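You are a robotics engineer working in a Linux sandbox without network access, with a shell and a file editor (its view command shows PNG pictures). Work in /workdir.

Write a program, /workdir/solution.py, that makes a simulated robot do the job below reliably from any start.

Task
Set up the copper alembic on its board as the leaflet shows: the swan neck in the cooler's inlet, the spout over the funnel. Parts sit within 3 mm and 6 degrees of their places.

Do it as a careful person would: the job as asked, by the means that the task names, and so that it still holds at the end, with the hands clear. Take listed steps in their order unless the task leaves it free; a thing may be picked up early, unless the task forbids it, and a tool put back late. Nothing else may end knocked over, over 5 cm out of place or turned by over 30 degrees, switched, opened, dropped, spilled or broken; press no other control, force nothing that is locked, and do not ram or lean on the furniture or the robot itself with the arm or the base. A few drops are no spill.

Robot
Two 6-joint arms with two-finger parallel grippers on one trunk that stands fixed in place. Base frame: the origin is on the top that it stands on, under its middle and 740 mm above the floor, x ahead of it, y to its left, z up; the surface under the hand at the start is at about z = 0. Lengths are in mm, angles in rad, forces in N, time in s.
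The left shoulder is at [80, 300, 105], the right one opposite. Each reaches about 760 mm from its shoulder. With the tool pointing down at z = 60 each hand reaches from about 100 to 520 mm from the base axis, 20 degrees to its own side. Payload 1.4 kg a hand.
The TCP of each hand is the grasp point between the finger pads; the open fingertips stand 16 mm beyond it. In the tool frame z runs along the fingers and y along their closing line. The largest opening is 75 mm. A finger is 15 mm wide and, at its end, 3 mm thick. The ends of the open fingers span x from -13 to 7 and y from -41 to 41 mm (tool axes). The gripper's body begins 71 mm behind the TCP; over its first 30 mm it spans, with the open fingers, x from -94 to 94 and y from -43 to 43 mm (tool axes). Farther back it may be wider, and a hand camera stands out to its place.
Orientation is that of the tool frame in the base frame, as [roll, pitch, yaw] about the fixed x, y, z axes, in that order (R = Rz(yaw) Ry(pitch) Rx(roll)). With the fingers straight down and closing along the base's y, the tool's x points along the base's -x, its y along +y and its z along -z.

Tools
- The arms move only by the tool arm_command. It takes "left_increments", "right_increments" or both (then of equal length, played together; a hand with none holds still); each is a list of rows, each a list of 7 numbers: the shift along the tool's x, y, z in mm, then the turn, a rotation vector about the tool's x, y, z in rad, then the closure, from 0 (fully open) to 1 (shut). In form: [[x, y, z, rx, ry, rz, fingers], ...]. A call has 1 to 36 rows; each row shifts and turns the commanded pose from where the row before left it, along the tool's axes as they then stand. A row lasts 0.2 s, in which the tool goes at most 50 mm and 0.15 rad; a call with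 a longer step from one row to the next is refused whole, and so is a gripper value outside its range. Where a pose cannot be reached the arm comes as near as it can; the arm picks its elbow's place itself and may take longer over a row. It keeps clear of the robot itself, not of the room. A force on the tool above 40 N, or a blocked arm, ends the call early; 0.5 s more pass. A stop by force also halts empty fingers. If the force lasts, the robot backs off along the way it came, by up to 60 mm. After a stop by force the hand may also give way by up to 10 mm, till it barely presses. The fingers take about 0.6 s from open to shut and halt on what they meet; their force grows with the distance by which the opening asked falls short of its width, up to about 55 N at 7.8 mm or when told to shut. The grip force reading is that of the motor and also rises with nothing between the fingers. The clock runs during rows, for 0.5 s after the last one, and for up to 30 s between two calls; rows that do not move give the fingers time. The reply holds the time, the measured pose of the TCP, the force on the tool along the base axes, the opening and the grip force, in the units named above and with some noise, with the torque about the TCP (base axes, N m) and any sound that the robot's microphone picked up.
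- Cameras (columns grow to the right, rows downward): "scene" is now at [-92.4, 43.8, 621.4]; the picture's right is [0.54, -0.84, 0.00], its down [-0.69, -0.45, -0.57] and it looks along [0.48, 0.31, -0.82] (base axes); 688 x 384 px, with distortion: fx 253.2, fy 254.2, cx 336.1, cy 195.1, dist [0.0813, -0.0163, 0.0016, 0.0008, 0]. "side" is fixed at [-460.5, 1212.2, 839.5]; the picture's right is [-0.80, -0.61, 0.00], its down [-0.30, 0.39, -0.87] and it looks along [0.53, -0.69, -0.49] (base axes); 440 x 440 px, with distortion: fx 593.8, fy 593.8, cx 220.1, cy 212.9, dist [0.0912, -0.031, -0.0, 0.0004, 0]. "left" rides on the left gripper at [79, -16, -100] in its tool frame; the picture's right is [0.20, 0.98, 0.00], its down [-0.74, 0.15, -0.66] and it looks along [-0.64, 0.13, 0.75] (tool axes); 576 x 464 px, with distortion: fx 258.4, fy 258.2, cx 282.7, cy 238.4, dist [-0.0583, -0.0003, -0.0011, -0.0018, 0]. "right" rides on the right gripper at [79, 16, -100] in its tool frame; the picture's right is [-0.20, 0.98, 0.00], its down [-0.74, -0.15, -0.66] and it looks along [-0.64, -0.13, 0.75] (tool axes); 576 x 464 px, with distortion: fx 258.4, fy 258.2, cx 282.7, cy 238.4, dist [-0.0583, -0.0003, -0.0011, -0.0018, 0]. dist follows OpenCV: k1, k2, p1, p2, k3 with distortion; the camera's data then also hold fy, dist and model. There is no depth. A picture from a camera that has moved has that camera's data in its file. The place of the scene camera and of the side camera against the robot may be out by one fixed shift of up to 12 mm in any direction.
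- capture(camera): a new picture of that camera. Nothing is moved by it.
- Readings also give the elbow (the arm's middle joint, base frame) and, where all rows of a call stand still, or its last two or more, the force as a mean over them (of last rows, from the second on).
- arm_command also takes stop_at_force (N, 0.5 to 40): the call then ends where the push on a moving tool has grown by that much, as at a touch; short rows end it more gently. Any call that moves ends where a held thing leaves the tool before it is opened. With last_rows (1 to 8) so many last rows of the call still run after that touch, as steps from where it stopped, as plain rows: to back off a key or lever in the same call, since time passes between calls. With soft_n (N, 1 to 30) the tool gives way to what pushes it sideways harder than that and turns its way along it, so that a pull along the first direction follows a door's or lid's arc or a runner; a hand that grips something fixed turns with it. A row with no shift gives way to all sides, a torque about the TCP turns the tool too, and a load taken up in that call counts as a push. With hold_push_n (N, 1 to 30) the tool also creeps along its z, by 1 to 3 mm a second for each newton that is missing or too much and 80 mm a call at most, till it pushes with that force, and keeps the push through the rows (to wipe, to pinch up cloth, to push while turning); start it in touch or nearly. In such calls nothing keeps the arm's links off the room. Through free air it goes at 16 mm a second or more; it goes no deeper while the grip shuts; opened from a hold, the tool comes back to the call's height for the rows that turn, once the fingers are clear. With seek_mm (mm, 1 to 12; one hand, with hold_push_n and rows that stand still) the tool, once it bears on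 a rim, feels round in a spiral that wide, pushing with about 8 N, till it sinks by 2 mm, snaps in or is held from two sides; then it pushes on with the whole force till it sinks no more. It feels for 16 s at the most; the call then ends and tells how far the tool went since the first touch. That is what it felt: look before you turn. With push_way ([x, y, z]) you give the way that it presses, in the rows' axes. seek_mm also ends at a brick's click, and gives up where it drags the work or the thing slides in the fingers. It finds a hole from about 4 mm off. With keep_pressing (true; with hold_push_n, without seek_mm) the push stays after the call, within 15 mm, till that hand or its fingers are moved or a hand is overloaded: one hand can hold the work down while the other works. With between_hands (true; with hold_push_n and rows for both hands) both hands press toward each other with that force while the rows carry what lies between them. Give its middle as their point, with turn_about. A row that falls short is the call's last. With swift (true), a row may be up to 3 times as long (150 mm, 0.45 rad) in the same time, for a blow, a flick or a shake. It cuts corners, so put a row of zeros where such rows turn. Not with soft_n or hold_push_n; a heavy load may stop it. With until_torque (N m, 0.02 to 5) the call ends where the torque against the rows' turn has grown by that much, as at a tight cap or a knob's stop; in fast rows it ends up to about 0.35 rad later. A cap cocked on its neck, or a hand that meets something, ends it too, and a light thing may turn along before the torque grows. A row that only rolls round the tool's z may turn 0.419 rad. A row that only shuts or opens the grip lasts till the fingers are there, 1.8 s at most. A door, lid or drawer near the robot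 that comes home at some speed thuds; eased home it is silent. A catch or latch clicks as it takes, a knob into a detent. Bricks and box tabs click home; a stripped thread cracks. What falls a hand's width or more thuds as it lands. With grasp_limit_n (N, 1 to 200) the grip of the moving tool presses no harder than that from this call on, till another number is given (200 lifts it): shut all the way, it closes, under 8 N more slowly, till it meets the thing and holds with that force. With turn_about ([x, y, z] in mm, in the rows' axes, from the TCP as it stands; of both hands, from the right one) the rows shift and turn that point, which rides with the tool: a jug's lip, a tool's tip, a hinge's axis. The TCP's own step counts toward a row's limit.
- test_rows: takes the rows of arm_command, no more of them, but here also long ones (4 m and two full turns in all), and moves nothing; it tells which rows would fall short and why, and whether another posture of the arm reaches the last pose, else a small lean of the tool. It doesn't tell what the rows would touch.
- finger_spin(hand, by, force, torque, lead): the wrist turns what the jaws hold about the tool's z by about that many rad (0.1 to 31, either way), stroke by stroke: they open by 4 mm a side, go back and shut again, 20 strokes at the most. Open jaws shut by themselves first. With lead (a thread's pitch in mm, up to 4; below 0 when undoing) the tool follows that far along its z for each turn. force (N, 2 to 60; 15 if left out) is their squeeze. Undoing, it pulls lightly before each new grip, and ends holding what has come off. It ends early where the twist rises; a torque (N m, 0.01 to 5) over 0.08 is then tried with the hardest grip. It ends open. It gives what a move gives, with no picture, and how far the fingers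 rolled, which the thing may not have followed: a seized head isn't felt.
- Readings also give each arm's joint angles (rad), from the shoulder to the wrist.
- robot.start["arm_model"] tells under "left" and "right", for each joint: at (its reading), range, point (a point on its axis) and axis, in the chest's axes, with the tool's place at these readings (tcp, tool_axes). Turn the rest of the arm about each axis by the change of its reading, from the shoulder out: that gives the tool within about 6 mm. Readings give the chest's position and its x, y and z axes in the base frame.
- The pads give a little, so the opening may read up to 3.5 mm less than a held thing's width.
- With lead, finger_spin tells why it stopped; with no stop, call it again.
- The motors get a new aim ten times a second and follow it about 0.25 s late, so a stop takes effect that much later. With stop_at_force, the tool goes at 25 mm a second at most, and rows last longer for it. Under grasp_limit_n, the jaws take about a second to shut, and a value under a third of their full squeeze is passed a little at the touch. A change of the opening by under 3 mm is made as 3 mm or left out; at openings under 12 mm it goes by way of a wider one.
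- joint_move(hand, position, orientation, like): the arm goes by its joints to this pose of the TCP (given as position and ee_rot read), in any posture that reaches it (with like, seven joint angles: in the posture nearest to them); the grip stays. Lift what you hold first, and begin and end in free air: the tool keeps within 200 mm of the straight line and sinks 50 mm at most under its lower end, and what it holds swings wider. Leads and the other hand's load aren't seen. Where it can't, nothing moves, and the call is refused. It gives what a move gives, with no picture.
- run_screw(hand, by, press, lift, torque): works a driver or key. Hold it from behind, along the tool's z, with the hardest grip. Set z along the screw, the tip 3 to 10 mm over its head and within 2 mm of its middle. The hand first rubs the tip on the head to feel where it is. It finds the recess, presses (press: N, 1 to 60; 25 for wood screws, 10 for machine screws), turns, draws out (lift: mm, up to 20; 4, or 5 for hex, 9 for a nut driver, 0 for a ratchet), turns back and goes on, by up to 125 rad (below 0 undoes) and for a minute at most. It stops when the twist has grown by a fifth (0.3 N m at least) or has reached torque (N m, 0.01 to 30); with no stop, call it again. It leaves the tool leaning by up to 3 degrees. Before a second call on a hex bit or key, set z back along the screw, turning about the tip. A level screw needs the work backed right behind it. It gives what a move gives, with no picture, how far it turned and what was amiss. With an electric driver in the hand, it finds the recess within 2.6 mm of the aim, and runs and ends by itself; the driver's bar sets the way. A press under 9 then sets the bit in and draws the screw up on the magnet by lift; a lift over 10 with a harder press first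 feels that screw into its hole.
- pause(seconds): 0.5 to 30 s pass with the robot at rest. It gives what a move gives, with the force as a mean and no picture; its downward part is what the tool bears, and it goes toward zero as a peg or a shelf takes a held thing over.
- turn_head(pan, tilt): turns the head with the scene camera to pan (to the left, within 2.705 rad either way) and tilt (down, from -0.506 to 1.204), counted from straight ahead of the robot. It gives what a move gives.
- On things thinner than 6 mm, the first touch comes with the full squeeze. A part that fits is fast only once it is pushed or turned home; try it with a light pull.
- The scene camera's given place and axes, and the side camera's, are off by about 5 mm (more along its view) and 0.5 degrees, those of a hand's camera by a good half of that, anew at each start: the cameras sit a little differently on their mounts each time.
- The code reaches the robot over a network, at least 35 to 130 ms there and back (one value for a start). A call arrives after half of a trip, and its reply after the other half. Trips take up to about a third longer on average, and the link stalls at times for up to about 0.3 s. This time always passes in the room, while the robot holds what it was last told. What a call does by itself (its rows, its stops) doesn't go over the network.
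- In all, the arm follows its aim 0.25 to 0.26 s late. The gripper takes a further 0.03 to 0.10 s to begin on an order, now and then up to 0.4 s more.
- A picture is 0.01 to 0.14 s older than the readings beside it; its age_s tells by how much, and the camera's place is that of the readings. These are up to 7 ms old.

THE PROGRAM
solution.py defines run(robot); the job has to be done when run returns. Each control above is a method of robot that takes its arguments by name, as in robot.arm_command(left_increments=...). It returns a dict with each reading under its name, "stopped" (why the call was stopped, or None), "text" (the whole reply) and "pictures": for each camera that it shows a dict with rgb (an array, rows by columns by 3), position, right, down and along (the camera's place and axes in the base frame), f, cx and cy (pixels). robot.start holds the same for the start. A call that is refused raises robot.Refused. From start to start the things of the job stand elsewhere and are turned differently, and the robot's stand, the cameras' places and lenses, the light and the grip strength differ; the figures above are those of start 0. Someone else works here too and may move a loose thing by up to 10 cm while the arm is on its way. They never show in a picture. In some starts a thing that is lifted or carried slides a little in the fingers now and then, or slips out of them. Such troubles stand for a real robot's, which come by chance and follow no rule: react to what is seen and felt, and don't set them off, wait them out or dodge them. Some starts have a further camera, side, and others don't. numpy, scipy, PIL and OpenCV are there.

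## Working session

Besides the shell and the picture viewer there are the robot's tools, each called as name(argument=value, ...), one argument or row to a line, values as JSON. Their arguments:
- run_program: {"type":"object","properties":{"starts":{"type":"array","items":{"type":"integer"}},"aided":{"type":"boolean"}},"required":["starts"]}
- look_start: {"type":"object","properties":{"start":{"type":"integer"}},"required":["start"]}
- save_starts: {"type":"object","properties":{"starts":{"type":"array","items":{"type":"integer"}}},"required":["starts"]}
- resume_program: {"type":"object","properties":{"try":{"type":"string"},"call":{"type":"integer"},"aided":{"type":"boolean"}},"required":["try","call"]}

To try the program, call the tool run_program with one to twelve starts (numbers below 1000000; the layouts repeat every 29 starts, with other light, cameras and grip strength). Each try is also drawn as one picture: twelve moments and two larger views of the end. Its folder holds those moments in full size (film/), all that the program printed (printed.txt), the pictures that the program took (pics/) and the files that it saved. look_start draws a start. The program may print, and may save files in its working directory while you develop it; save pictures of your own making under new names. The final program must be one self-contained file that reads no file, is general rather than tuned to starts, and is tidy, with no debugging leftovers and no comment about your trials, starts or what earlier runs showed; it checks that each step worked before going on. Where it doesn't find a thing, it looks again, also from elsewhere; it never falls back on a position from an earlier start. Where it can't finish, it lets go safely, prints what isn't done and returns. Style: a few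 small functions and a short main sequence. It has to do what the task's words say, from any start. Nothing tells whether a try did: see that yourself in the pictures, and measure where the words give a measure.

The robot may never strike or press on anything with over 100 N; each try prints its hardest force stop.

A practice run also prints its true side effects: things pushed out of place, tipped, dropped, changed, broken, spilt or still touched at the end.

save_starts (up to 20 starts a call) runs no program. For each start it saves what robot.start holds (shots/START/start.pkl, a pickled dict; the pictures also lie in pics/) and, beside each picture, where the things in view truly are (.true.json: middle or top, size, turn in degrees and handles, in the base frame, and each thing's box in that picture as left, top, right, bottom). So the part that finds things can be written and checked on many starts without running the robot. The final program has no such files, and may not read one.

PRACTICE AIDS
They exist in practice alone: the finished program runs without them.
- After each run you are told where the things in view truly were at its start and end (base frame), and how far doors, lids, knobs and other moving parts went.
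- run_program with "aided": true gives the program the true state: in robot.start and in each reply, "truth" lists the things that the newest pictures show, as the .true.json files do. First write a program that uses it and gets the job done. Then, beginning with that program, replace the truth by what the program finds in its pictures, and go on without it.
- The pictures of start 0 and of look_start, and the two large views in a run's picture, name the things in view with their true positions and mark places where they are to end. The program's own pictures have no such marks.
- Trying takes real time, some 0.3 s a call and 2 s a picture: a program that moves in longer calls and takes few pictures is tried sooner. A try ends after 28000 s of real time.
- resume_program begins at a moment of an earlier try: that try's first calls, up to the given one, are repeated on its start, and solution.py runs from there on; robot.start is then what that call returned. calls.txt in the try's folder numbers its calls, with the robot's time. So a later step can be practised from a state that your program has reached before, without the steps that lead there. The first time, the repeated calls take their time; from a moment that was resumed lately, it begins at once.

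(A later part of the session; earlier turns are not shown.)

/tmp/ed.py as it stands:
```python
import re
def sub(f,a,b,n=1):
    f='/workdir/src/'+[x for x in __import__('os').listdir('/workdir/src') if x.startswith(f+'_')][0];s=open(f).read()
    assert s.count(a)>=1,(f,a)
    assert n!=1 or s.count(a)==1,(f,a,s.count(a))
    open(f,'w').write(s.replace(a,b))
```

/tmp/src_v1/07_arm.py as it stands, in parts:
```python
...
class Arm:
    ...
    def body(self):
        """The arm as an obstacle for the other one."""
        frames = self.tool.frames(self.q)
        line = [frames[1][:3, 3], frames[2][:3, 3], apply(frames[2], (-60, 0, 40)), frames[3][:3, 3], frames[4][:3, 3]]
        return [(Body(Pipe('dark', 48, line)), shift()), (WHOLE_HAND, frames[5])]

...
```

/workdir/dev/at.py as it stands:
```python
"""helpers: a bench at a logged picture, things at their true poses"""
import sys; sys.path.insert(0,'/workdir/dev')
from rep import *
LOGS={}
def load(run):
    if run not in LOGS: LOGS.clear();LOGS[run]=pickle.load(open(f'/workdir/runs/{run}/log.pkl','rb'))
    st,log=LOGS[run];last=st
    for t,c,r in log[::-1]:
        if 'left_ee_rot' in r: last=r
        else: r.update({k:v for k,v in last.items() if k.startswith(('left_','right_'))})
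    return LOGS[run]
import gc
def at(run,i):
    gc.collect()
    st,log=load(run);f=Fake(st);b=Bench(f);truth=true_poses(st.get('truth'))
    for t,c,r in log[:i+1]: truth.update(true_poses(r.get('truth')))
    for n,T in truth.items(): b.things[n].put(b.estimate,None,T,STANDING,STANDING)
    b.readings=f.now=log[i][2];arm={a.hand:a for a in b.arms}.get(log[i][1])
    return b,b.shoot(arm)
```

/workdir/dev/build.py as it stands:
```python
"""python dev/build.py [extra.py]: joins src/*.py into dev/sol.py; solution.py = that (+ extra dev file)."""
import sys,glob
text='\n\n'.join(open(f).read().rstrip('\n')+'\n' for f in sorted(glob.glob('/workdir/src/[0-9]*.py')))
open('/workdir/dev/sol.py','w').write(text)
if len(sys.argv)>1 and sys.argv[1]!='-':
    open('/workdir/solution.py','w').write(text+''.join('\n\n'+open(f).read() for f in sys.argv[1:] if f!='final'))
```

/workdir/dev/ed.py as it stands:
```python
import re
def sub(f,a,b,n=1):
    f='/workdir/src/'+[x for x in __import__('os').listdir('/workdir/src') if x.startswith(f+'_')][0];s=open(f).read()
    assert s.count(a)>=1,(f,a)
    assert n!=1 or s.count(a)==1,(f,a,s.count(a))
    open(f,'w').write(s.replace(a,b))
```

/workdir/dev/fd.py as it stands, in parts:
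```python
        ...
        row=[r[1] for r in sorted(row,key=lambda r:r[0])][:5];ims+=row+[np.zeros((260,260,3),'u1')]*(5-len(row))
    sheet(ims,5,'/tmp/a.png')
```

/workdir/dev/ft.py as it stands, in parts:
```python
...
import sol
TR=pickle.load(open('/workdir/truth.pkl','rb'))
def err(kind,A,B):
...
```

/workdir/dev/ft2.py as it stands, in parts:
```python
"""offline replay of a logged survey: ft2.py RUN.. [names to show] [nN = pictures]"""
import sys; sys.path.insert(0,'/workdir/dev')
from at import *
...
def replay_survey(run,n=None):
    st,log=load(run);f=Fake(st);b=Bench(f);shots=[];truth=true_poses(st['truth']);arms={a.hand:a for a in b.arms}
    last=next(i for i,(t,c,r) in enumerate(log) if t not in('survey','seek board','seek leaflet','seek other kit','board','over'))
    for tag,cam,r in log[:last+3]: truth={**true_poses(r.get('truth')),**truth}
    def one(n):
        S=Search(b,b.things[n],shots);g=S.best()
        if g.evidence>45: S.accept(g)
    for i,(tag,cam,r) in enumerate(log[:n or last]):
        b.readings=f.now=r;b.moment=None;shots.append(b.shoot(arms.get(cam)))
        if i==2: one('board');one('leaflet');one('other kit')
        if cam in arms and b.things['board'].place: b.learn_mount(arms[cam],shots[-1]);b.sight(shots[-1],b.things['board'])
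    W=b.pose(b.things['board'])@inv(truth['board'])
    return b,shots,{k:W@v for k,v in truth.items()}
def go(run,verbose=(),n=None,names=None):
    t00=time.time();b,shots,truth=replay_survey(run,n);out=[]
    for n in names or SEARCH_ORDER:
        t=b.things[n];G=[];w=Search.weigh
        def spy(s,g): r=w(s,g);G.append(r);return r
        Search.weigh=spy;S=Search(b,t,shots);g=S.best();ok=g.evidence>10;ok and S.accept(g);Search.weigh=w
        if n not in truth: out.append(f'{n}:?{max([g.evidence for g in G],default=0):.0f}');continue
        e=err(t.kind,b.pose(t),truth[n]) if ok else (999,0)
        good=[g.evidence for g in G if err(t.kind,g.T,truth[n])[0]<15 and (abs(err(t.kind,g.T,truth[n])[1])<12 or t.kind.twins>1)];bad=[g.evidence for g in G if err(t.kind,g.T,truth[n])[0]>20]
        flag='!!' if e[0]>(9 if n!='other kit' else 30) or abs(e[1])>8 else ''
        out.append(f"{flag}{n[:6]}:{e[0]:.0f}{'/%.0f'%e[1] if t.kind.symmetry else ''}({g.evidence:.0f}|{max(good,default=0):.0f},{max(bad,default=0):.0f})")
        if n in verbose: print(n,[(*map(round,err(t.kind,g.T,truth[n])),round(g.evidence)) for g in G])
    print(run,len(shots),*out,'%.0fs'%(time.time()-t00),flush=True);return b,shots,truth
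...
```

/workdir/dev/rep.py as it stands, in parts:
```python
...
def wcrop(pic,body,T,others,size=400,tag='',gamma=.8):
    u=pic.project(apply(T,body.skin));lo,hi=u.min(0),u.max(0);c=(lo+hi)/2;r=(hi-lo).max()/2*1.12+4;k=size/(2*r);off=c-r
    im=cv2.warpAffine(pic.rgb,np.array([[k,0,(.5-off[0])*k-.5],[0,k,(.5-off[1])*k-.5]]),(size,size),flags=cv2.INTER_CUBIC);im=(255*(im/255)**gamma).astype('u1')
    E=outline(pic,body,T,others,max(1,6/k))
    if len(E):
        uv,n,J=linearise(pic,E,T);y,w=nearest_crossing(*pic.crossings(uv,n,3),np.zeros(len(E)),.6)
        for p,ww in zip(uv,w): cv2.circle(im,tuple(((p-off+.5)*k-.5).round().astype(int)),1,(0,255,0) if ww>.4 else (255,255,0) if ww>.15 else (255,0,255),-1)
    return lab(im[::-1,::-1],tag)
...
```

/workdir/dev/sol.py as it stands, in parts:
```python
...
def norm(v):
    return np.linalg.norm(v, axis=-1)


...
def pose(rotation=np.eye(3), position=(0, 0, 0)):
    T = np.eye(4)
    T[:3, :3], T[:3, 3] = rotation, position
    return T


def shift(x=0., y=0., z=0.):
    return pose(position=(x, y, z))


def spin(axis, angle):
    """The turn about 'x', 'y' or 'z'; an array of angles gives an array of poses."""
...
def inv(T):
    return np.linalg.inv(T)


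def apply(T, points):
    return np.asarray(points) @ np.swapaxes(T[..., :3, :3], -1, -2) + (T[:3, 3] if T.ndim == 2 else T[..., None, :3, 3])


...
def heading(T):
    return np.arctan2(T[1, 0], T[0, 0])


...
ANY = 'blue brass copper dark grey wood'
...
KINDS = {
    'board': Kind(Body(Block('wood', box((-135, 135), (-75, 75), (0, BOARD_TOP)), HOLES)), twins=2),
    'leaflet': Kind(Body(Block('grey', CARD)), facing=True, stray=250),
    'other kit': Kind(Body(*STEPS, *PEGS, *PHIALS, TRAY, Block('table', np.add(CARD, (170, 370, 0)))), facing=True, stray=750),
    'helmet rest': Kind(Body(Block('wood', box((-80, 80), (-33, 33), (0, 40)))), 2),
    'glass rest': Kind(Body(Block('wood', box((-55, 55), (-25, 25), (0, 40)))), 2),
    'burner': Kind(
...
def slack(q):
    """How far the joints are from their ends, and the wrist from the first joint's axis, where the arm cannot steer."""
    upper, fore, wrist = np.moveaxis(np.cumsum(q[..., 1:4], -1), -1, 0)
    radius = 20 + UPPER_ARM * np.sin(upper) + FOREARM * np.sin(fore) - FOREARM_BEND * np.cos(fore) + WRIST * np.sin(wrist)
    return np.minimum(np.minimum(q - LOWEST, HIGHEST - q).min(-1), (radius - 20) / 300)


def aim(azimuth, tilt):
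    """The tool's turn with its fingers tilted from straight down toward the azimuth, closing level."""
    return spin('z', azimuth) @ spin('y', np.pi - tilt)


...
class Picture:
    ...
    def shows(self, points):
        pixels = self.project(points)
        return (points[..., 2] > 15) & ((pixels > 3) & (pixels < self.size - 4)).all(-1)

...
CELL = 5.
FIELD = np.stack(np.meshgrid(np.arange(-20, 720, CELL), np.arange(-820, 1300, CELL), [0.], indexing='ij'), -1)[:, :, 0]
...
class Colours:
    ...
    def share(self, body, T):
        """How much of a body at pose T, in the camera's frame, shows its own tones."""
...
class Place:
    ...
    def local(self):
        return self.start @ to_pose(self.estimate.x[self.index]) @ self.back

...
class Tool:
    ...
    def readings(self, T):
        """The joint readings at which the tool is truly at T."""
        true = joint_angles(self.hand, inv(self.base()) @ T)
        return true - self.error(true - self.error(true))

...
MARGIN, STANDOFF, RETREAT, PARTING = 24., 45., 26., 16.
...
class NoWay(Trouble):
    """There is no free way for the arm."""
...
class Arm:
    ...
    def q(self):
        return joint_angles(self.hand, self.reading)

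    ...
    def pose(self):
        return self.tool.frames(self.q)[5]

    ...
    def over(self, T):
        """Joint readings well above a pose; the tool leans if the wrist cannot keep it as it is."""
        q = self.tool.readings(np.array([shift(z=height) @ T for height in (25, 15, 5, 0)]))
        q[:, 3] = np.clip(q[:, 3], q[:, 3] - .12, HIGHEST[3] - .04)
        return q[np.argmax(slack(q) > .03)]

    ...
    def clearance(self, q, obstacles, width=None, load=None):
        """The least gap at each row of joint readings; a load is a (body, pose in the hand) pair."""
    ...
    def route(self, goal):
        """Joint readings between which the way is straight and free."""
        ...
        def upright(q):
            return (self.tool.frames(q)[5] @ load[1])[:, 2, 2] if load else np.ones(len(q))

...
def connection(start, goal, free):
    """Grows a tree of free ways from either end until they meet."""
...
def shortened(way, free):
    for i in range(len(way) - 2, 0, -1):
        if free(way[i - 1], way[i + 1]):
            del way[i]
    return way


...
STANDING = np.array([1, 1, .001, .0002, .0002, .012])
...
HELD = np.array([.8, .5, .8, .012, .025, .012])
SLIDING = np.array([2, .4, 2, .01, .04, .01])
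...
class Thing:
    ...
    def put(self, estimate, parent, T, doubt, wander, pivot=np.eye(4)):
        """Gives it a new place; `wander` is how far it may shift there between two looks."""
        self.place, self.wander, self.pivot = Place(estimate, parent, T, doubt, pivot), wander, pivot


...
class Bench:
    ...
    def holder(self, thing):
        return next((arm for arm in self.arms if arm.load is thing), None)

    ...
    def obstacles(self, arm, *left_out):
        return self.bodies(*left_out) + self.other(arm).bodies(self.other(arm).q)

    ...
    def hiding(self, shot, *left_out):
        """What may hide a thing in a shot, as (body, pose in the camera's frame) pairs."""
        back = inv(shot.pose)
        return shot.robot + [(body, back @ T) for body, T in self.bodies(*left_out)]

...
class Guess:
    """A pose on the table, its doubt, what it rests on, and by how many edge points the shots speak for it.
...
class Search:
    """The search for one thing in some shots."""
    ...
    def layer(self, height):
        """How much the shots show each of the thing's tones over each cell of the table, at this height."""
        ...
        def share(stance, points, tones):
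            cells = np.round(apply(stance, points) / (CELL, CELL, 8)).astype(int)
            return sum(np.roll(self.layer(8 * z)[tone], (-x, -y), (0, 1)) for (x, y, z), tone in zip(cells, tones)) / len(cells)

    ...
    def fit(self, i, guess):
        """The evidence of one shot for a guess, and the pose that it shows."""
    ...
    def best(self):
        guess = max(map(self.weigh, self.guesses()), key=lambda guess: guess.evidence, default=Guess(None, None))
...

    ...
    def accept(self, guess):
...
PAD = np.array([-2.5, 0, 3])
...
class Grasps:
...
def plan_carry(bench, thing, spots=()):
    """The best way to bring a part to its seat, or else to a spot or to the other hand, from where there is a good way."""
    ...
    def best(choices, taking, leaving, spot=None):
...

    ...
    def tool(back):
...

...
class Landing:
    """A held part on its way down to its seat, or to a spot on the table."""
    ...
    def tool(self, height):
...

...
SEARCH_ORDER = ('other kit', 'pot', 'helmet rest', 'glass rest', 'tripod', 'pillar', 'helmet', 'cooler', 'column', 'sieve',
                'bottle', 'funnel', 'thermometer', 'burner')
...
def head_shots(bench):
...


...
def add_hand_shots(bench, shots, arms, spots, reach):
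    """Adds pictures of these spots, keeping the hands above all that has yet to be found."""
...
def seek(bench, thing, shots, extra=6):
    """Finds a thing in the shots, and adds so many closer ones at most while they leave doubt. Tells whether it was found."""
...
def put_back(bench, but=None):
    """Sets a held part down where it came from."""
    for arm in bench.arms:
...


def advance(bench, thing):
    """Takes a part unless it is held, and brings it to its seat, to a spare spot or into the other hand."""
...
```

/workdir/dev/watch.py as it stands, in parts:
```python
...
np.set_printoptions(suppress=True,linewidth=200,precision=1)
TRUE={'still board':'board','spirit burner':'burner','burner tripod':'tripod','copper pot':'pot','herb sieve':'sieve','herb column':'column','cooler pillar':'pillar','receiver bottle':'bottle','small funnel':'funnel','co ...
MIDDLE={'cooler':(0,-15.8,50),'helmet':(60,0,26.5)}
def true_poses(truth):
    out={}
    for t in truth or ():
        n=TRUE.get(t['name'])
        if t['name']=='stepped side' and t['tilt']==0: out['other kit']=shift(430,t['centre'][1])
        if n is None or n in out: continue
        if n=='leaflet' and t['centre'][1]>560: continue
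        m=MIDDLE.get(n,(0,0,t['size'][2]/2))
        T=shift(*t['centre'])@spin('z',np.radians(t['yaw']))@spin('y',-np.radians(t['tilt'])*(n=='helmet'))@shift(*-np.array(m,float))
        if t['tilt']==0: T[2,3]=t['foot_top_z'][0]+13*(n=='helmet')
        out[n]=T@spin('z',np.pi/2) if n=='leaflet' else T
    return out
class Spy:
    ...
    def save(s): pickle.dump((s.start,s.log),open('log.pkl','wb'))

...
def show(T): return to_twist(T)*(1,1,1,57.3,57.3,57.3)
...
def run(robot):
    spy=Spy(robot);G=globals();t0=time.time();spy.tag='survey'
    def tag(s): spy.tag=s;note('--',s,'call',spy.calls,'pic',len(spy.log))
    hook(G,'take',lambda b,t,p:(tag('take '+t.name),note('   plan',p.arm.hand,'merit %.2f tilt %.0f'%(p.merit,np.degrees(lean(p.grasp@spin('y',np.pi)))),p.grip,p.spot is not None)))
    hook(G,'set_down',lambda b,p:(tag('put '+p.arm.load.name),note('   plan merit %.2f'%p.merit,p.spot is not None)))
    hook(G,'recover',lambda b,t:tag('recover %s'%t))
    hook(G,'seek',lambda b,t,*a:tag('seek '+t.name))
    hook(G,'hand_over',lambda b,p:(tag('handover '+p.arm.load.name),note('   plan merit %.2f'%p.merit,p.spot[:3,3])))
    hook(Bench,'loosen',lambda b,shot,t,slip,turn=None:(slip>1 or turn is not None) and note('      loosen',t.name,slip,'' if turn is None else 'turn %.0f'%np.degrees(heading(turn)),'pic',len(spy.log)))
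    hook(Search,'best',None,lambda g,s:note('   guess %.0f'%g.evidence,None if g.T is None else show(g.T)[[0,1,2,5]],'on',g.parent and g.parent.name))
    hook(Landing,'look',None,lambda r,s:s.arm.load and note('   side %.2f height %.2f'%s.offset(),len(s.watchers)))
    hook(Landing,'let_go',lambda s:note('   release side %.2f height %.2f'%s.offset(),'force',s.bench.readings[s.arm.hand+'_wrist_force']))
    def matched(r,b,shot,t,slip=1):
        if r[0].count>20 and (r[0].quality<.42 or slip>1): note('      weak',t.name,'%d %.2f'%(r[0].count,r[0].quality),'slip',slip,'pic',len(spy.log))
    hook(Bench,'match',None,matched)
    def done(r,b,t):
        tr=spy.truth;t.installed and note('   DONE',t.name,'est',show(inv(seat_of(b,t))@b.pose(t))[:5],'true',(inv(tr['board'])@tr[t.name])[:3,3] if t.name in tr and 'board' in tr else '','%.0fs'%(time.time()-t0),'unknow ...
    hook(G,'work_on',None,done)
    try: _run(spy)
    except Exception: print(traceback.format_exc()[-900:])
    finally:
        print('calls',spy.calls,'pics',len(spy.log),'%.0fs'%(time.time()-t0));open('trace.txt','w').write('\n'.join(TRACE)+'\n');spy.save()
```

```bash
cd /workdir; cat > /tmp/t.py <<'EOF'
import sys; sys.path.insert(0,'/workdir/dev')
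from ft2 import *
b,shots,truth=replay_survey('029_start129')
for n in('other kit','pot'):
    S=Search(b,b.things[n],shots);S.accept(S.best())
t=b.things['helmet rest'];S=Search(b,t,shots)
ims=[]
for h in (0,24,40):
    L=S.layer(h);im=np.dstack([L['wood'],L['table'],L[ANY]])[20:130,100:220];im=cv2.resize((im.clip(0,1)*255).astype('u1'),None,fx=4,fy=4,interpolation=cv2.INTER_NEAREST)
    for n in('helmet rest','glass rest'):
        c=apply(truth[n],KINDS[n].body.shapes[0].corners[[0,2,6,4]]);u=((c[:,:2]-FIELD[20,100,:2])/CELL+.5)*4
        cv2.polylines(im,[u[:,::-1].astype('i4')],True,(255,255,255))
    ims.append(im[::-1,::-1])
row=np.hstack(ims)
cr=[]
for i in (0,1,2,3,7):
    s=shots[i];T=inv(s.pose)@truth['helmet rest'];m=S.fit(i,Guess(truth['helmet rest'],np.r_[10,10,STANDING[2:5],.1]))
    cr.append(wcrop(s.picture,t.body,m[2],S.hiding[i],288,'%d %.0f sh%.2f'%(i,m[0],S.colours[i].share(t.body,m[2]))))
Image=__import__('PIL.Image').Image
Image.fromarray(np.vstack([row,np.hstack(cr)[::-1,::-1]])).save('/tmp/a.png')
TR=pickle.load(open('/workdir/truth.pkl','rb'))
for n in('cooler pillar','swan neck helmet','small funnel','still thermometer'): print(n,[round(TR[n][s]['foot_top_z'][0]) for s in sorted(TR[n])])
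EOF
export OMP_NUM_THREADS=1 OPENBLAS_NUM_THREADS=1; ulimit -v 1900000; timeout 500 python /tmp/t.py
```

```text
cooler pillar [26, 26, 26, 26, 26, 26, 26, 26, 26, 26, 26, 26, 26, 26, 26, 26, 26, 26, 26, 26, 26, 26, 26, 26, 26, 26, 26, 26, 26]
swan neck helmet [13, -18, 13, -18, -18, -18, 13, 13, 13, -18, 13, -18, 13, -18, -1, -18, -18, -18, -18, 13, -18, 13, -18, -18, -18, 13, -18, -18, -18]
small funnel [20, 20, 20, 20, 20, 20, 20, 20, 20, 20, 20, 20, 20, 20, 20, 20, 20, 20, 20, 20, 20, 20, 20, 20, 20, 20, 20, 20, 20]
still thermometer [8, 8, 8, 8, 8, 8, 8, 8, 8, 8, 8, 8, 8, 8, 8, 8, 8, 8, 8, 8, 8, 8, 8, 8, 8, 8, 8, 8, 8]
```

View /tmp/a.png

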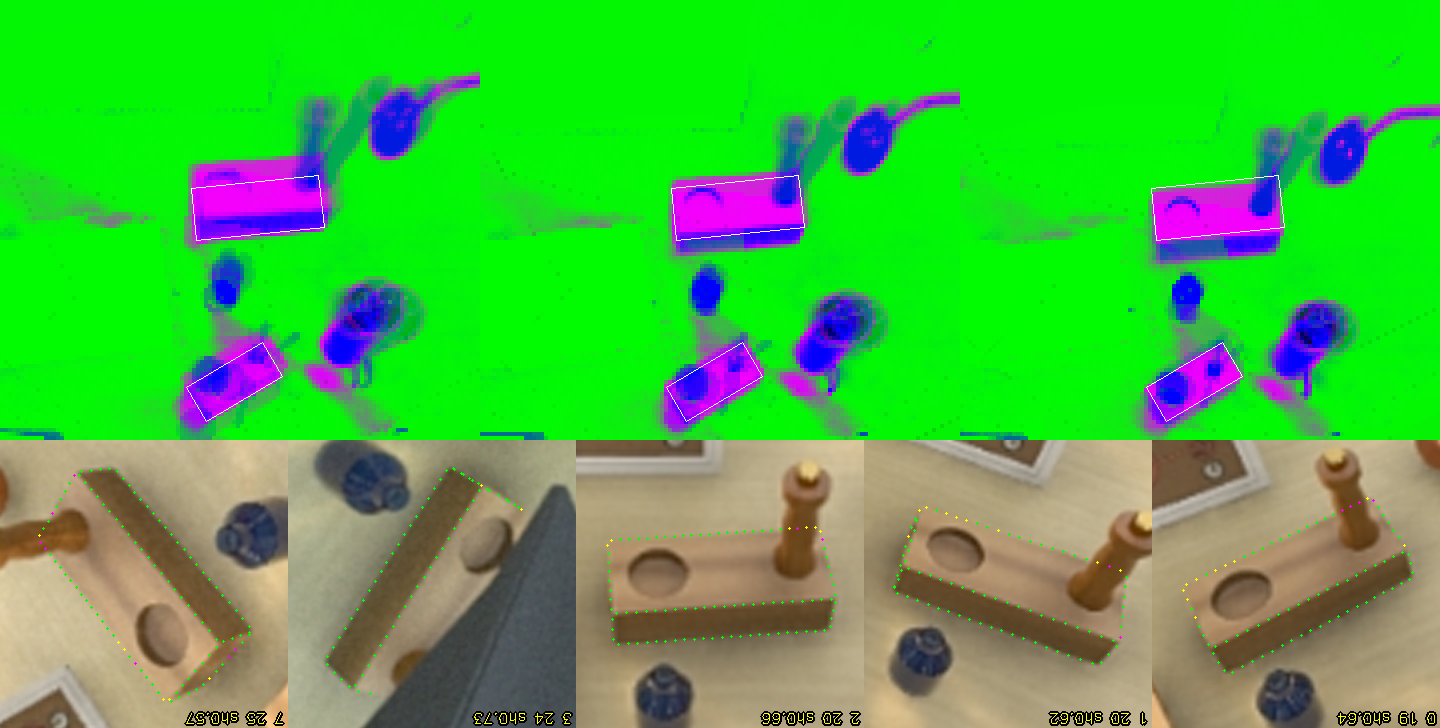

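```bash
cd /workdir; grep -n -A32 "take bottle" runs/029_start156/trace.txt | head -90; cat runs/029_start156/printed.txt | head -30; cat dev/lay.py; cat src/04_kin.py
```

```text
123:-- take bottle call 389 pic 107
124-   plan right merit 0.67 tilt 28 Grip(y=0, z=32, width=40, opening=68, merit=1.0, roll=0.0) False
125--- put bottle call 403 pic 112
126-   plan merit 0.77 False
127--- recover no free way call 403 pic 112
128--- put bottle call 404 pic 112
129-   plan merit 0.70 False
130--- recover no free way call 404 pic 112
131--- put bottle call 405 pic 112
132-   plan merit 0.51 False
133--- recover no free way call 405 pic 112
134--- put bottle call 406 pic 112
135-   plan merit 0.49 False
136--- recover no free way call 406 pic 112
137--- put bottle call 407 pic 112
138-   plan merit 0.36 False
139--- recover no free way call 407 pic 112
140--- put bottle call 408 pic 112
141-   plan merit 0.24 False
142-   side 3.84 height 42.45 1
143-   side 0.66 height 12.04 1
144-   side 0.67 height 1.62 1
145-   release side 0.22 height 1.22 force [0.0, -1.0, 3.2]
146-   DONE bottle est [ 0.5  0.6  1.3  0.2 -0.1] true [ 75.6 -36.9  15. ] 1080s unknowns 278
147--- take funnel call 437 pic 117
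148-   plan right merit 0.55 tilt 7 Grip(y=0, z=44, width=38, opening=64, merit=1.0, roll=0.0) False
149--- put funnel call 451 pic 122
150-   plan merit 0.81 False
151-   side 3.14 height 54.43 1
152-   side 0.38 height 23.43 1
153-   side 0.36 height 1.14 1
154-   release side 0.10 height 0.24 force [0.5, 2.3, 0.9]
155-   DONE funnel est [ 0.7  0.8 -0.1  0.1 -0.5] true [ 75.5 -37.9  55. ] 1121s unknowns 290
bottle: no free way
bottle: no free way
bottle: no free way
bottle: no free way
bottle: no free way
The alembic is set up.
calls 705 pics 177 1390s
import sys; sys.path.insert(0,'/workdir/dev')
from rep import *
tr=pickle.load(open('/workdir/truth.pkl','rb'))
def layout(s,upto=None):
    st=pickle.load(open(f'/workdir/shots/{s}/start.pkl','rb'));b=Bench(Fake(st))
    for a in b.arms:
        T=links(a.hand,PARKED)[5];b.readings[a.hand+'_position']=T[:3,3];b.readings[a.hand+'_ee_rot']=Rotation.from_matrix(T[:3,:3]).as_euler('xyz')
    P=true_poses([d[s] for d in tr.values() if s in d]);y=P['board'][1,3]
    P.setdefault('leaflet',shift(590,y+20));P.setdefault('other kit',shift(430,round((y+500)/50)*50+15))
    d=P['thermometer'][:3,3]-P['funnel'][:3,3];P.setdefault('glass rest',shift(*(P['funnel'][:2,3]+d[:2]/2))@spin('z',np.arctan2(d[1],d[0])))
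    P.setdefault('helmet rest',shift(*P['pillar'][:2,3])@spin('z',heading(P['pillar']))@shift(-55))
    for n,T in P.items(): b.things[n].put(b.estimate,None,T,STANDING,STANDING)
    for n in ORDER[:ORDER.index(upto)] if upto else (): t=b.things[n];t.put(b.estimate,None,seat_of(b,t),STANDING,STANDING)
    return b
# ---------------------------------------------------------------- the robot's build

SIDE = {'left': 1, 'right': -1}
LOWEST = np.array([-2.583, -1.535, .48, -1.535, .035, -2.059])
HIGHEST = np.array([3.019, 2.059, 3.054, 1.535, 3.106, 2.059])
PARKED = np.array([0, -.7, 1.7, .5, np.pi / 2, 0])
UPPER_ARM, FOREARM, FOREARM_BEND, WRIST, HAND, HAND_OFFSET = 264., 245., 60., 74., 166.3, 44.
OPENING = 75.


def links(hand, q):
    """The frames of the six links, the tool last, for joint angles of any leading shape."""
    side, q = SIDE[hand], np.moveaxis(np.asarray(q), -1, 0)
    frames = [shift(60, 300 * side, 105) @ spin('z', -side * q[0])]
    for step in (shift(x=20) @ spin('y', q[1]), shift(z=UPPER_ARM) @ spin('y', q[2]),
                 shift(-FOREARM_BEND, 0, FOREARM) @ spin('y', q[3]),
                 shift(z=WRIST) @ spin('x', side * (np.pi / 2 - q[4])),
                 spin('z', -side * q[5]) @ shift(HAND_OFFSET, 0, HAND)):
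        frames.append(frames[-1] @ step)
    return np.array(frames)


def joint_angles(hand, T):
    """The joint angles for tool poses of any leading shape; the elbow is straight, and so out of range, where they are too far."""
    side = SIDE[hand]
    x, y, z = np.moveaxis((T @ (-HAND_OFFSET, 0, -HAND, 1))[..., :3] - (60, 300 * side, 105), -1, 0)
    yaw = np.arctan2(y, x)
    R = spin('z', -yaw) @ T
    pitch = (np.arctan2(R[..., 0, 2], R[..., 2, 2]) + 1) % (2 * np.pi) - 1
    swing = -np.arcsin(np.clip(R[..., 1, 2], -1, 1))
    R = spin('x', -swing) @ spin('y', -pitch) @ R
    out, up = np.hypot(x, y) - 20 - WRIST * np.sin(pitch), z - WRIST * np.cos(pitch)
    length = np.hypot(FOREARM, FOREARM_BEND)
    cosine = (out ** 2 + up ** 2 - UPPER_ARM ** 2 - length ** 2) / (2 * UPPER_ARM * length)
    bend = np.arccos(np.clip(cosine, -1, 1))
    shoulder = np.arctan2(out, up) - np.arctan2(length * np.sin(bend), UPPER_ARM + length * np.cos(bend))
    elbow = bend + np.arctan2(FOREARM_BEND, FOREARM)
    return np.stack([-side * yaw, shoulder, elbow, pitch - shoulder - elbow, np.pi / 2 - side * swing,
                     -side * np.arctan2(R[..., 1, 0], R[..., 0, 0])], -1)


def slack(q):
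    """How far the joints are from their ends, and the wrist from the first joint's axis, where the arm cannot steer."""
    upper, fore, wrist = np.moveaxis(np.cumsum(q[..., 1:4], -1), -1, 0)
    radius = 20 + UPPER_ARM * np.sin(upper) + FOREARM * np.sin(fore) - FOREARM_BEND * np.cos(fore) + WRIST * np.sin(wrist)
    return np.minimum(np.minimum(q - LOWEST, HIGHEST - q).min(-1), (radius - 20) / 300)


def aim(azimuth, tilt):
    """The tool's turn with its fingers tilted from straight down toward the azimuth, closing level."""
    return spin('z', azimuth) @ spin('y', np.pi - tilt)


def weight_torques(hand, frames):
    """The arm's own weight as torques on joints 2 to 5, in N m."""
    masses = [(1, (0, 0, 130), 1.5), (2, (-50, 0, 120), 1.), (3, (0, 0, 60), .8), (5, (-44, 0, -110), .8)]
    axes = [frames[1][..., :3, 1], frames[2][..., :3, 1], frames[3][..., :3, 1], -SIDE[hand] * frames[4][..., :3, 0]]
    torques = np.zeros(frames.shape[1:-2] + (4,))
    for link, centre, mass in masses:
        for j, axis in enumerate(axes[:link]):
            arm = (frames[link] @ (*centre, 1))[..., :3] - frames[j + 1][..., :3, 3]
            torques[..., j] += .00981 * mass * (arm[..., 0] * axis[..., 1] - arm[..., 1] * axis[..., 0])
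    return torques


@cache
def fingers(width):
    """Both fingers at this opening, from cross sections (z, near x, far x, thickness, gap)."""
    sections = [(14.2, 7.5, -4.7, 2.5, 0), (-12.6, 8, -27.4, 6.8, .6), (-52, 8.2, -63.5, 23, 2.5)]
    blocks = []
    for side in (1, -1):
        cuts = [[(x, side * (width / 2 + y), z) for x, y in ((near, gap), (near, thick), (far, gap), (.7 * far + .3 * near, gap + 2.5))]
                for z, near, far, thick, gap in sections]
        blocks += [Block('dark', cuts[0] + cuts[1]), Block('dark', cuts[1] + cuts[2])]
    return Body(*blocks)


PALM = Body(Block('dark', box((-96, 12), (-64, 64), (-90, -52))))


@cache
def hand_body(hand):
    """The hand behind its fingers, with the stick that carries the camera."""
    y = -16 * SIDE[hand]
    return Body(*PALM.shapes, Pipe('dark', 36, [(-44, 0, -170), (-44, 0, -100)]), Pipe('dark', 9, [(-20, 0, -122), (65, y, -114)]),
                Pipe('dark', 20, [(78, y, -112), (86, y, -112)]))


def beads(a, b, radius, step):
    a, b = np.array(a, float), np.array(b, float)
    points = np.linspace(a, b, int(norm(b - a) / step) + 2)
    return np.c_[points, np.full(len(points), radius)]


ARM_BALLS = {1: beads((0, 0, 110), (0, 0, 264), 46, 50),
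             2: np.vstack([beads((-60, 0, 0), (-60, 0, 245), 42, 45)]),
             3: np.array([(-62, 0, 74, 44), (0, 0, 74, 40)], float)}


@cache
def hand_balls(hand, width):
    """Balls (x, y, z, radius) in the tool's frame that cover the hand and its camera."""
    balls = [beads((-44, 0, -170), (-44, 0, -100), 34, 25), beads((-20, 0, -122), (65, -16 * SIDE[hand], -114), 9, 15),
             [(82, -16 * SIDE[hand], -112, 22)]]
    balls += [beads((x, -36, -78), (x, 36, -78), 18, 18) for x in (-80, -56, -32, -8)]
    for side in (1, -1):
        y = side * width / 2
        balls += [beads((x, y + side * 1.5, 13), (x2, y + side * 4, -12), 2, 4) for x, x2 in ((6, 6), (1, -10), (-3.5, -25))]
        balls += [beads((x, y + side * 4.5, -16), (x2, y + side * 13, -54), 4.5, 7) for x, x2 in ((4, 4), (-12, -30), (-26, -60))]
        balls += [beads((2, y + side * 11, -30), (2, y + side * 21, -54), 5, 8), beads((0, y + side * 14, -64), (-84, y + side * 14, -64), 12, 14)]
    return np.vstack(balls)


FOOT = Body(Block('dark', box((-38, 38), (-102, 102), (0, 8))), Lathe('dark', [(0, 0), (45, 0), (45, 60), (62, 70), (62, 150), (0, 150)]))
POST = Body(Lathe('dark', [(0, 0), (60, 0), (60, 50), (48, 60), (48, 120), (0, 120)]), Pipe('dark', 28, [(0, 0, 80), (-160, 0, 400), (-120, 0, 640)]))
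TRUNK = [(POST, shift()), (FOOT, shift(60, 300)), (FOOT, shift(60, -300))]

# The room round the feet and round an upper arm into which the robot lets no hand.
FOOT_GUARD = Body(Pipe('dark', 43, [(0, -72, 35), (0, 72, 35)]), Pipe('dark', 74, [(0, 0, 0), (0, 0, 80)]))
ARM_GUARD = Body(Pipe('dark', 35, [(0, 0, 0), (0, 0, UPPER_ARM)]))
GUARDS = [(FOOT_GUARD, T) for _, T in TRUNK[1:]]
```

```bash
cd /workdir; cat > /tmp/t.py <<'EOF'
import sys; sys.path.insert(0,'/workdir/dev')
from at import *
import sol
b,shot=at('029_start156',111)
print(load('029_start156')[1][111][:2])
a=b.arms[1];t=b.things['bottle']
print({n:b.pose(x)[:3,3].round() for n,x in b.things.items() if x.place},np.degrees(heading(b.pose(b.things['board']))))
# calibrate roughly: bottle held at the nominal grasp
T=inv(a.pose)@b.pose(t);print(show(T))
g=t.kind.grips[0];G=spin('z',0)@shift(0,0,g.z)@aim(0.,np.radians(28))@shift(*-PAD)
t.put(b.estimate,a.tool,inv(G),HELD,SLIDING);a.load,a.grip=t,g
print('q',a.q.round(2),'other',b.arms[0].q.round(2))
np.set_printoptions(precision=2)
load_=(t.body,t.place.local());obs=b.obstacles(a,t)
for k in range(4):
    p=plan_carry(b,t);L=Landing(b,p);goal=a.over(L.tool(L.depth+7))
    ends=np.array([a.q,goal]);print('merit %.2f'%p.merit,goal,a.clearance(ends,obs,load=load_),slack(ends))
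    t0=time.time()
    try: print(len(a.route(goal)),time.time()-t0)
    except NoWay as e: print(e,time.time()-t0)
    a.shunned.append(a.tool.readings(L.tool(0)))
EOF
export OMP_NUM_THREADS=1 OPENBLAS_NUM_THREADS=1; ulimit -v 1900000; timeout 500 python /tmp/t.py
```

```text
('take bottle', 'right')
{'board': array([ 265., -223.,    0.]), 'leaflet': array([ 576., -146.,    0.]), 'other kit': array([430., 315.,   0.]), 'helmet rest': array([ 429., -436.,    0.]), 'glass rest': array([ 184., -398.,    0.]), 'burner': array([ 337., -233.,   15.]), 'tripod': array([ 337., -234.,   11.]), 'pot': array([ 337., -233.,   83.]), 'sieve': array([ 337., -233.,  159.]), 'column': array([ 337., -233.,  166.]), 'pillar': array([ 193., -253.,    9.]), 'bottle': array([ 317., -451.,   19.]), 'funnel': array([ 172., -370.,   20.]), 'cooler': array([ 345., -586.,    0.]), 'helmet': array([ 539., -477.,   -3.]), 'thermometer': array([ 195., -426.,    8.])} -172.0
[ -11.07   -0.35   35.96 -162.68   35.99  -38.36]
q [-0.95  0.13  2.13  0.9   1.09  1.42] other [ 0.01 -0.71  1.72  0.49  1.57 -0.01]
merit 0.52 [ 0.94 -0.35  2.26  1.38  2.04  1.89] [19.28 15.7 ] [0.64 0.15]
4 1.1149234771728516
merit 0.28 [ 0.95 -0.41  2.29  1.32  2.06  1.7 ] [19.28 12.15] [0.64 0.21]
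5 2.4142422676086426
merit 0.46 [0.99 0.22 1.82 0.62 1.57 0.01] [19.28 40.  ] [0.64 0.92]
4 1.1531083583831787
merit 0.43 [ 1.24 -0.5   2.42  0.8   1.83  0.51] [19.28 34.18] [0.64 0.51]
4 4.903241157531738
```

```bash
cd /workdir; cat > /tmp/e.py <<'EOF'
import sys; sys.path.insert(0,'/workdir/dev')
from ed import sub
sub('07','''            needed = np.minimum(MARGIN, (room - 3 + 50 * norm((q[:, None] - ends)[..., :3])).min(1))
            return (slack(q).min() > min(.1, slack(ends).min() - .01) and upright(q).min() > upright(ends).min() - .2
                    and (self.clearance(q, obstacles, load=load) > needed).all())

        return shortened(connection(start, goal, free), free)
''','''            needed = np.minimum(margin, (room - 3 + 50 * norm((q[:, None] - ends)[..., :3])).min(1))
            return (slack(q).min() > min(.1, slack(ends).min() - .01) and upright(q).min() > upright(ends).min() - tipping
                    and (self.clearance(q, obstacles, load=load) > needed).all())

        for margin, tipping in ((MARGIN, .2), (.65 * MARGIN, .5)):
            if way := connection(start, goal, free):
                return shortened(way, free)
        raise NoWay('no free way')
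''')
sub('07','''            tree += [way + [via]] if way else []
    raise NoWay('no free way')
''','''            tree += [way + [via]] if way else []
    return None
''')
sub('07','"""Grows a tree of free ways from either end until they meet."""','"""Grows a tree of free ways from either end until they meet; None if they do not."""')
sub('09','''            found += [Guess(T, doubt) for T in islice(spots, max(2, (6 if kind.support else 10) // len(stances)))]
''','''            variants = spin('z', np.linspace(-.6, .6, 5)) if kind.symmetry == 2 else [shift()]
            found += [Guess(T @ turn, doubt) for T in islice(spots, max(2, (10 if kind.facing else 6) // len(stances))) for turn in variants]
''')
sub('12','''        add_hand_shots(bench, shots, [arm], [bench.pose(board)[:3, 3]] * 2, 290)
    for side in (1, -1):
        add_hand_shots(bench, shots, bench.arms[::side], [(x, bench.pose(board)[1, 3] + 330 * side, 0) for x in (170, 420)], 300)
    for name in SEARCH_ORDER:
        seek(bench, bench.things[name], shots)
''','''        add_hand_shots(bench, shots, [arm], [bench.pose(board)[:3, 3]] * 2, 290)
    seek(bench, bench.things['other kit'], shots)
    find_loose_things(bench, shots)
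''')
sub('12','''def survey(bench):''','''def find_loose_things(bench, shots):
    """Looks over the table on both sides of the board, and finds anew all that is not yet built in."""
    middle = bench.pose(bench.things['board'])[1, 3]
    for side in (1, -1):
        add_hand_shots(bench, shots, bench.arms[::side], [(x, middle + 330 * side, 0) for x in (170, 420)], 300)
    loose = [thing for thing in map(bench.things.get, SEARCH_ORDER) if not (thing.installed or bench.holder(thing))]
    for thing in loose:
        thing.place, thing.alarms = None, 0
    for thing in loose:
        seek(bench, thing, shots)


def survey(bench):''')
sub('12',"SEARCH_ORDER = ('other kit', 'pot', 'helmet rest', 'glass rest', 'tripod', 'pillar', 'helmet', 'cooler', 'column', 'sieve',\n                'bottle', 'funnel', 'thermometer', 'burner')","SEARCH_ORDER = ('pot', 'tripod', 'helmet rest', 'pillar', 'helmet', 'glass rest', 'cooler', 'column', 'sieve', 'bottle', 'funnel',\n                'thermometer', 'burner')")
sub('12','''        put_back(bench, but=thing)
        advance(bench, thing)
''','''        put_back(bench, but=thing)
        if thing.attempts % 5 == 0 and not bench.holder(thing):
            find_loose_things(bench, head_shots(bench))
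        advance(bench, thing)
''')
EOF
python /tmp/e.py; python dev/build.py; sed -i 's/for n in names or SEARCH_ORDER:/for n in ("other kit",)+(names or SEARCH_ORDER):/' dev/ft2.py
export OMP_NUM_THREADS=1 OPENBLAS_NUM_THREADS=1; ulimit -v 1900000; (timeout 560 python dev/ft2.py 029_start129 029_start128 029_start132 029_start134 029_start153 029_start156 R > /tmp/o1 2>&1 &  timeout 560 python dev/ft2.py 025_start122 025_start123 025_start124 025_start126 025_start127 025_start131 R >/tmp/o2 2>&1; wait); cat /tmp/o1 /tmp/o2
```

```text
029_start129 8 other :6/-0(91|91,52) pot:3(120|120,26) tripod:3/-0(269|269,-36) helmet:3/-1(90|90,19) pillar:2(94|94,72) helmet:4/-0(131|131,99) glass :1/-0(58|58,7) 74s
029_start128 11 other :3/0(219|219,0) pot:1(161|161,23) tripod:1/0(246|283,-15) helmet:1/1(61|61,27) pillar:2(106|106,42) helmet:1/1(156|156,93) glass :0/0(44|44,-5) 84s
029_start132 11 other :6/-0(235|235,133) pot:2(202|202,-6) tripod:2/-1(250|316,-3) helmet:2/-0(86|86,5) pillar:3(134|134,34) helmet:4/-0(162|162,80) glass :2/-1(74|74,5) 90s
029_start134 9 other :2/-0(140|140,37) pot:1(131|131,27) tripod:2/-0(277|277,-24) helmet:2/0(89|89,49) pillar:2(103|103,53) helmet:3/0(102|102,26) glass :1/-0(45|45,-9) 61s
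029_start153 10 other :6/-0(192|192,0) pot:2(139|139,28) tripod:1/-1(231|231,-8) helmet:2/-0(55|55,9) pillar:4(111|111,55) helmet:2/-0(112|112,36) glass :1/-1(51|51,-4) 58s
029_start156 11 other :3/0(161|161,100) pot:3(119|119,46) tripod:2/1(241|241,-52) helmet:1/1(107|107,18) pillar:2(74|74,26) helmet:3/-0(110|110,35) glass :0/1(89|89,-6) 58s
025_start122 11 other :3/0(140|140,80) pot:2(146|146,37) tripod:1/-0(246|384,-2) helmet:1/0(70|70,21) pillar:2(128|128,31) helmet:1/0(181|181,86) glass :1/0(70|70,-7) 83s
025_start123 8 other :2/-0(143|143,68) pot:1(94|94,29) tripod:2/-0(220|220,-15) !!helmet:999/0(7|0,7) !!pillar:39(73|0,73) helmet:6/-0(126|126,33) glass :1/-1(41|41,15) 70s
025_start124 10 other :6/-0(206|206,111) pot:3(100|100,29) tripod:2/-1(273|273,-32) helmet:2/-0(79|79,21) pillar:3(108|108,49) helmet:2/-0(139|139,24) glass :2/-1(81|81,-7) 85s
025_start126 11 other :2/0(171|171,88) pot:1(156|156,24) tripod:2/0(302|342,-8) helmet:1/-0(82|82,-1) pillar:3(99|99,40) helmet:1/-0(122|122,39) glass :1/0(56|56,14) 70s
025_start127 11 other :3/0(168|168,103) pot:4(188|188,17) tripod:2/1(249|385,-58) helmet:1/1(72|72,38) pillar:2(101|101,29) helmet:2/-0(100|100,40) glass :2/1(71|71,-7) 60s
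025_start131 11 other :3/0(172|172,89) pot:4(202|202,-28) tripod:2/1(262|313,-13) helmet:3/1(89|89,3) pillar:3(115|115,26) helmet:5/1(107|107,82) glass :3/1(64|64,-13) 57s
```

```bash
cd /workdir; grep -A8 "seek helmet rest" runs/025_start123/trace.txt | head -14; cat > /tmp/t.py <<'EOF'
import sys; sys.path.insert(0,'/workdir/dev')
from ft2 import *
b,shots,truth=go('025_start123',['helmet rest'],None,('pot','tripod','helmet rest'))
t=b.things['helmet rest'];S=Search(b,t,shots)
print(truth['helmet rest'][:2,3],truth['board'][:2,3])
ims=[]
cx,cy=((truth['helmet rest'][:2,3]-FIELD[0,0,:2])/CELL).astype(int);cx=max(cx-55,0);cy-=60
for h in (0,24,40):
    L=S.layer(h);im=np.dstack([L['wood'],L['table'],L[ANY]])[cx:cx+110,cy:cy+120];im=cv2.resize((im.clip(0,1)*255).astype('u1'),None,fx=4,fy=4,interpolation=cv2.INTER_NEAREST)
    for n in('helmet rest','glass rest'):
        c=apply(truth[n],KINDS[n].body.shapes[0].corners[[0,2,6,4]]);u=((c[:,:2]-FIELD[cx,cy,:2])/CELL+.5)*4
        cv2.polylines(im,[u[:,::-1].astype('i4')],True,(255,255,255))
    ims.append(im[::-1,::-1])
row=np.hstack(ims)
cr=[]
for i in range(8):
    s=shots[i];T=inv(s.pose)@truth['helmet rest'];m=S.fit(i,Guess(truth['helmet rest'],np.r_[10,10,STANDING[2:5],.1]))
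    if s.picture.shows(T[:3,3]): cr.append(wcrop(s.picture,t.body,m[2],S.hiding[i],288,'%d %.0f sh%.2f'%(i,m[0],S.colours[i].share(t.body,m[2]))))
cr=(cr+[cr[0]*0]*5)[:5]
Image=__import__('PIL.Image').Image
Image.fromarray(np.vstack([row,np.hstack(cr)[::-1,::-1]])).save('/tmp/a.png')
EOF
export OMP_NUM_THREADS=1 OPENBLAS_NUM_THREADS=1; ulimit -v 1900000; timeout 500 python /tmp/t.py
```

```text
-- seek helmet rest call 21 pic 8
   guess 1 [ 459.9 -211.7    0.   148.9] on None
   guess 90 [ 421.3 -167.8    0.    88.4] on None
-- seek glass rest call 24 pic 9
   guess 37 [ 156.8 -156.1    0.   108.5] on None
   guess 49 [ 149.7 -161.     0.   109. ] on None
-- seek tripod call 27 pic 10
   guess 222 [369.2 301.7   0.   17.3] on None
-- seek pillar call 27 pic 10
helmet rest [(63, 89, 7), (33, -90, -16), (4, -45, -13), (26, -25, 1), (32, -1, 2), (61, 18, -8), (72, 40, -14), (55, 66, 4), (52, 80, -3), (67, 88, -1), (296, -14, -31), (274, 10, -22), (272, 15, -15), (272, 20, -15), (282, 49, -29), (266, -37, -45), (318, -16, -44), (287, -1, -36), (288, 16, -26), (283, 21, -20), (313, -35, -29), (295, -13, -32), (287, -1, -23), (279, 17, -18), (270, 20, -12), (62, 52, -36), (12, 75, -16), (78, 82, -28), (99, -87, -45), (24, -56, -30)]
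025_start123 8 other :3/-0(135|135,70) pot:3(94|94,28) tripod:2/-0(220|220,-11) !!helmet:999/0(7|0,7) 49s
[ 422.77 -164.34] [352.94  94.26]
```

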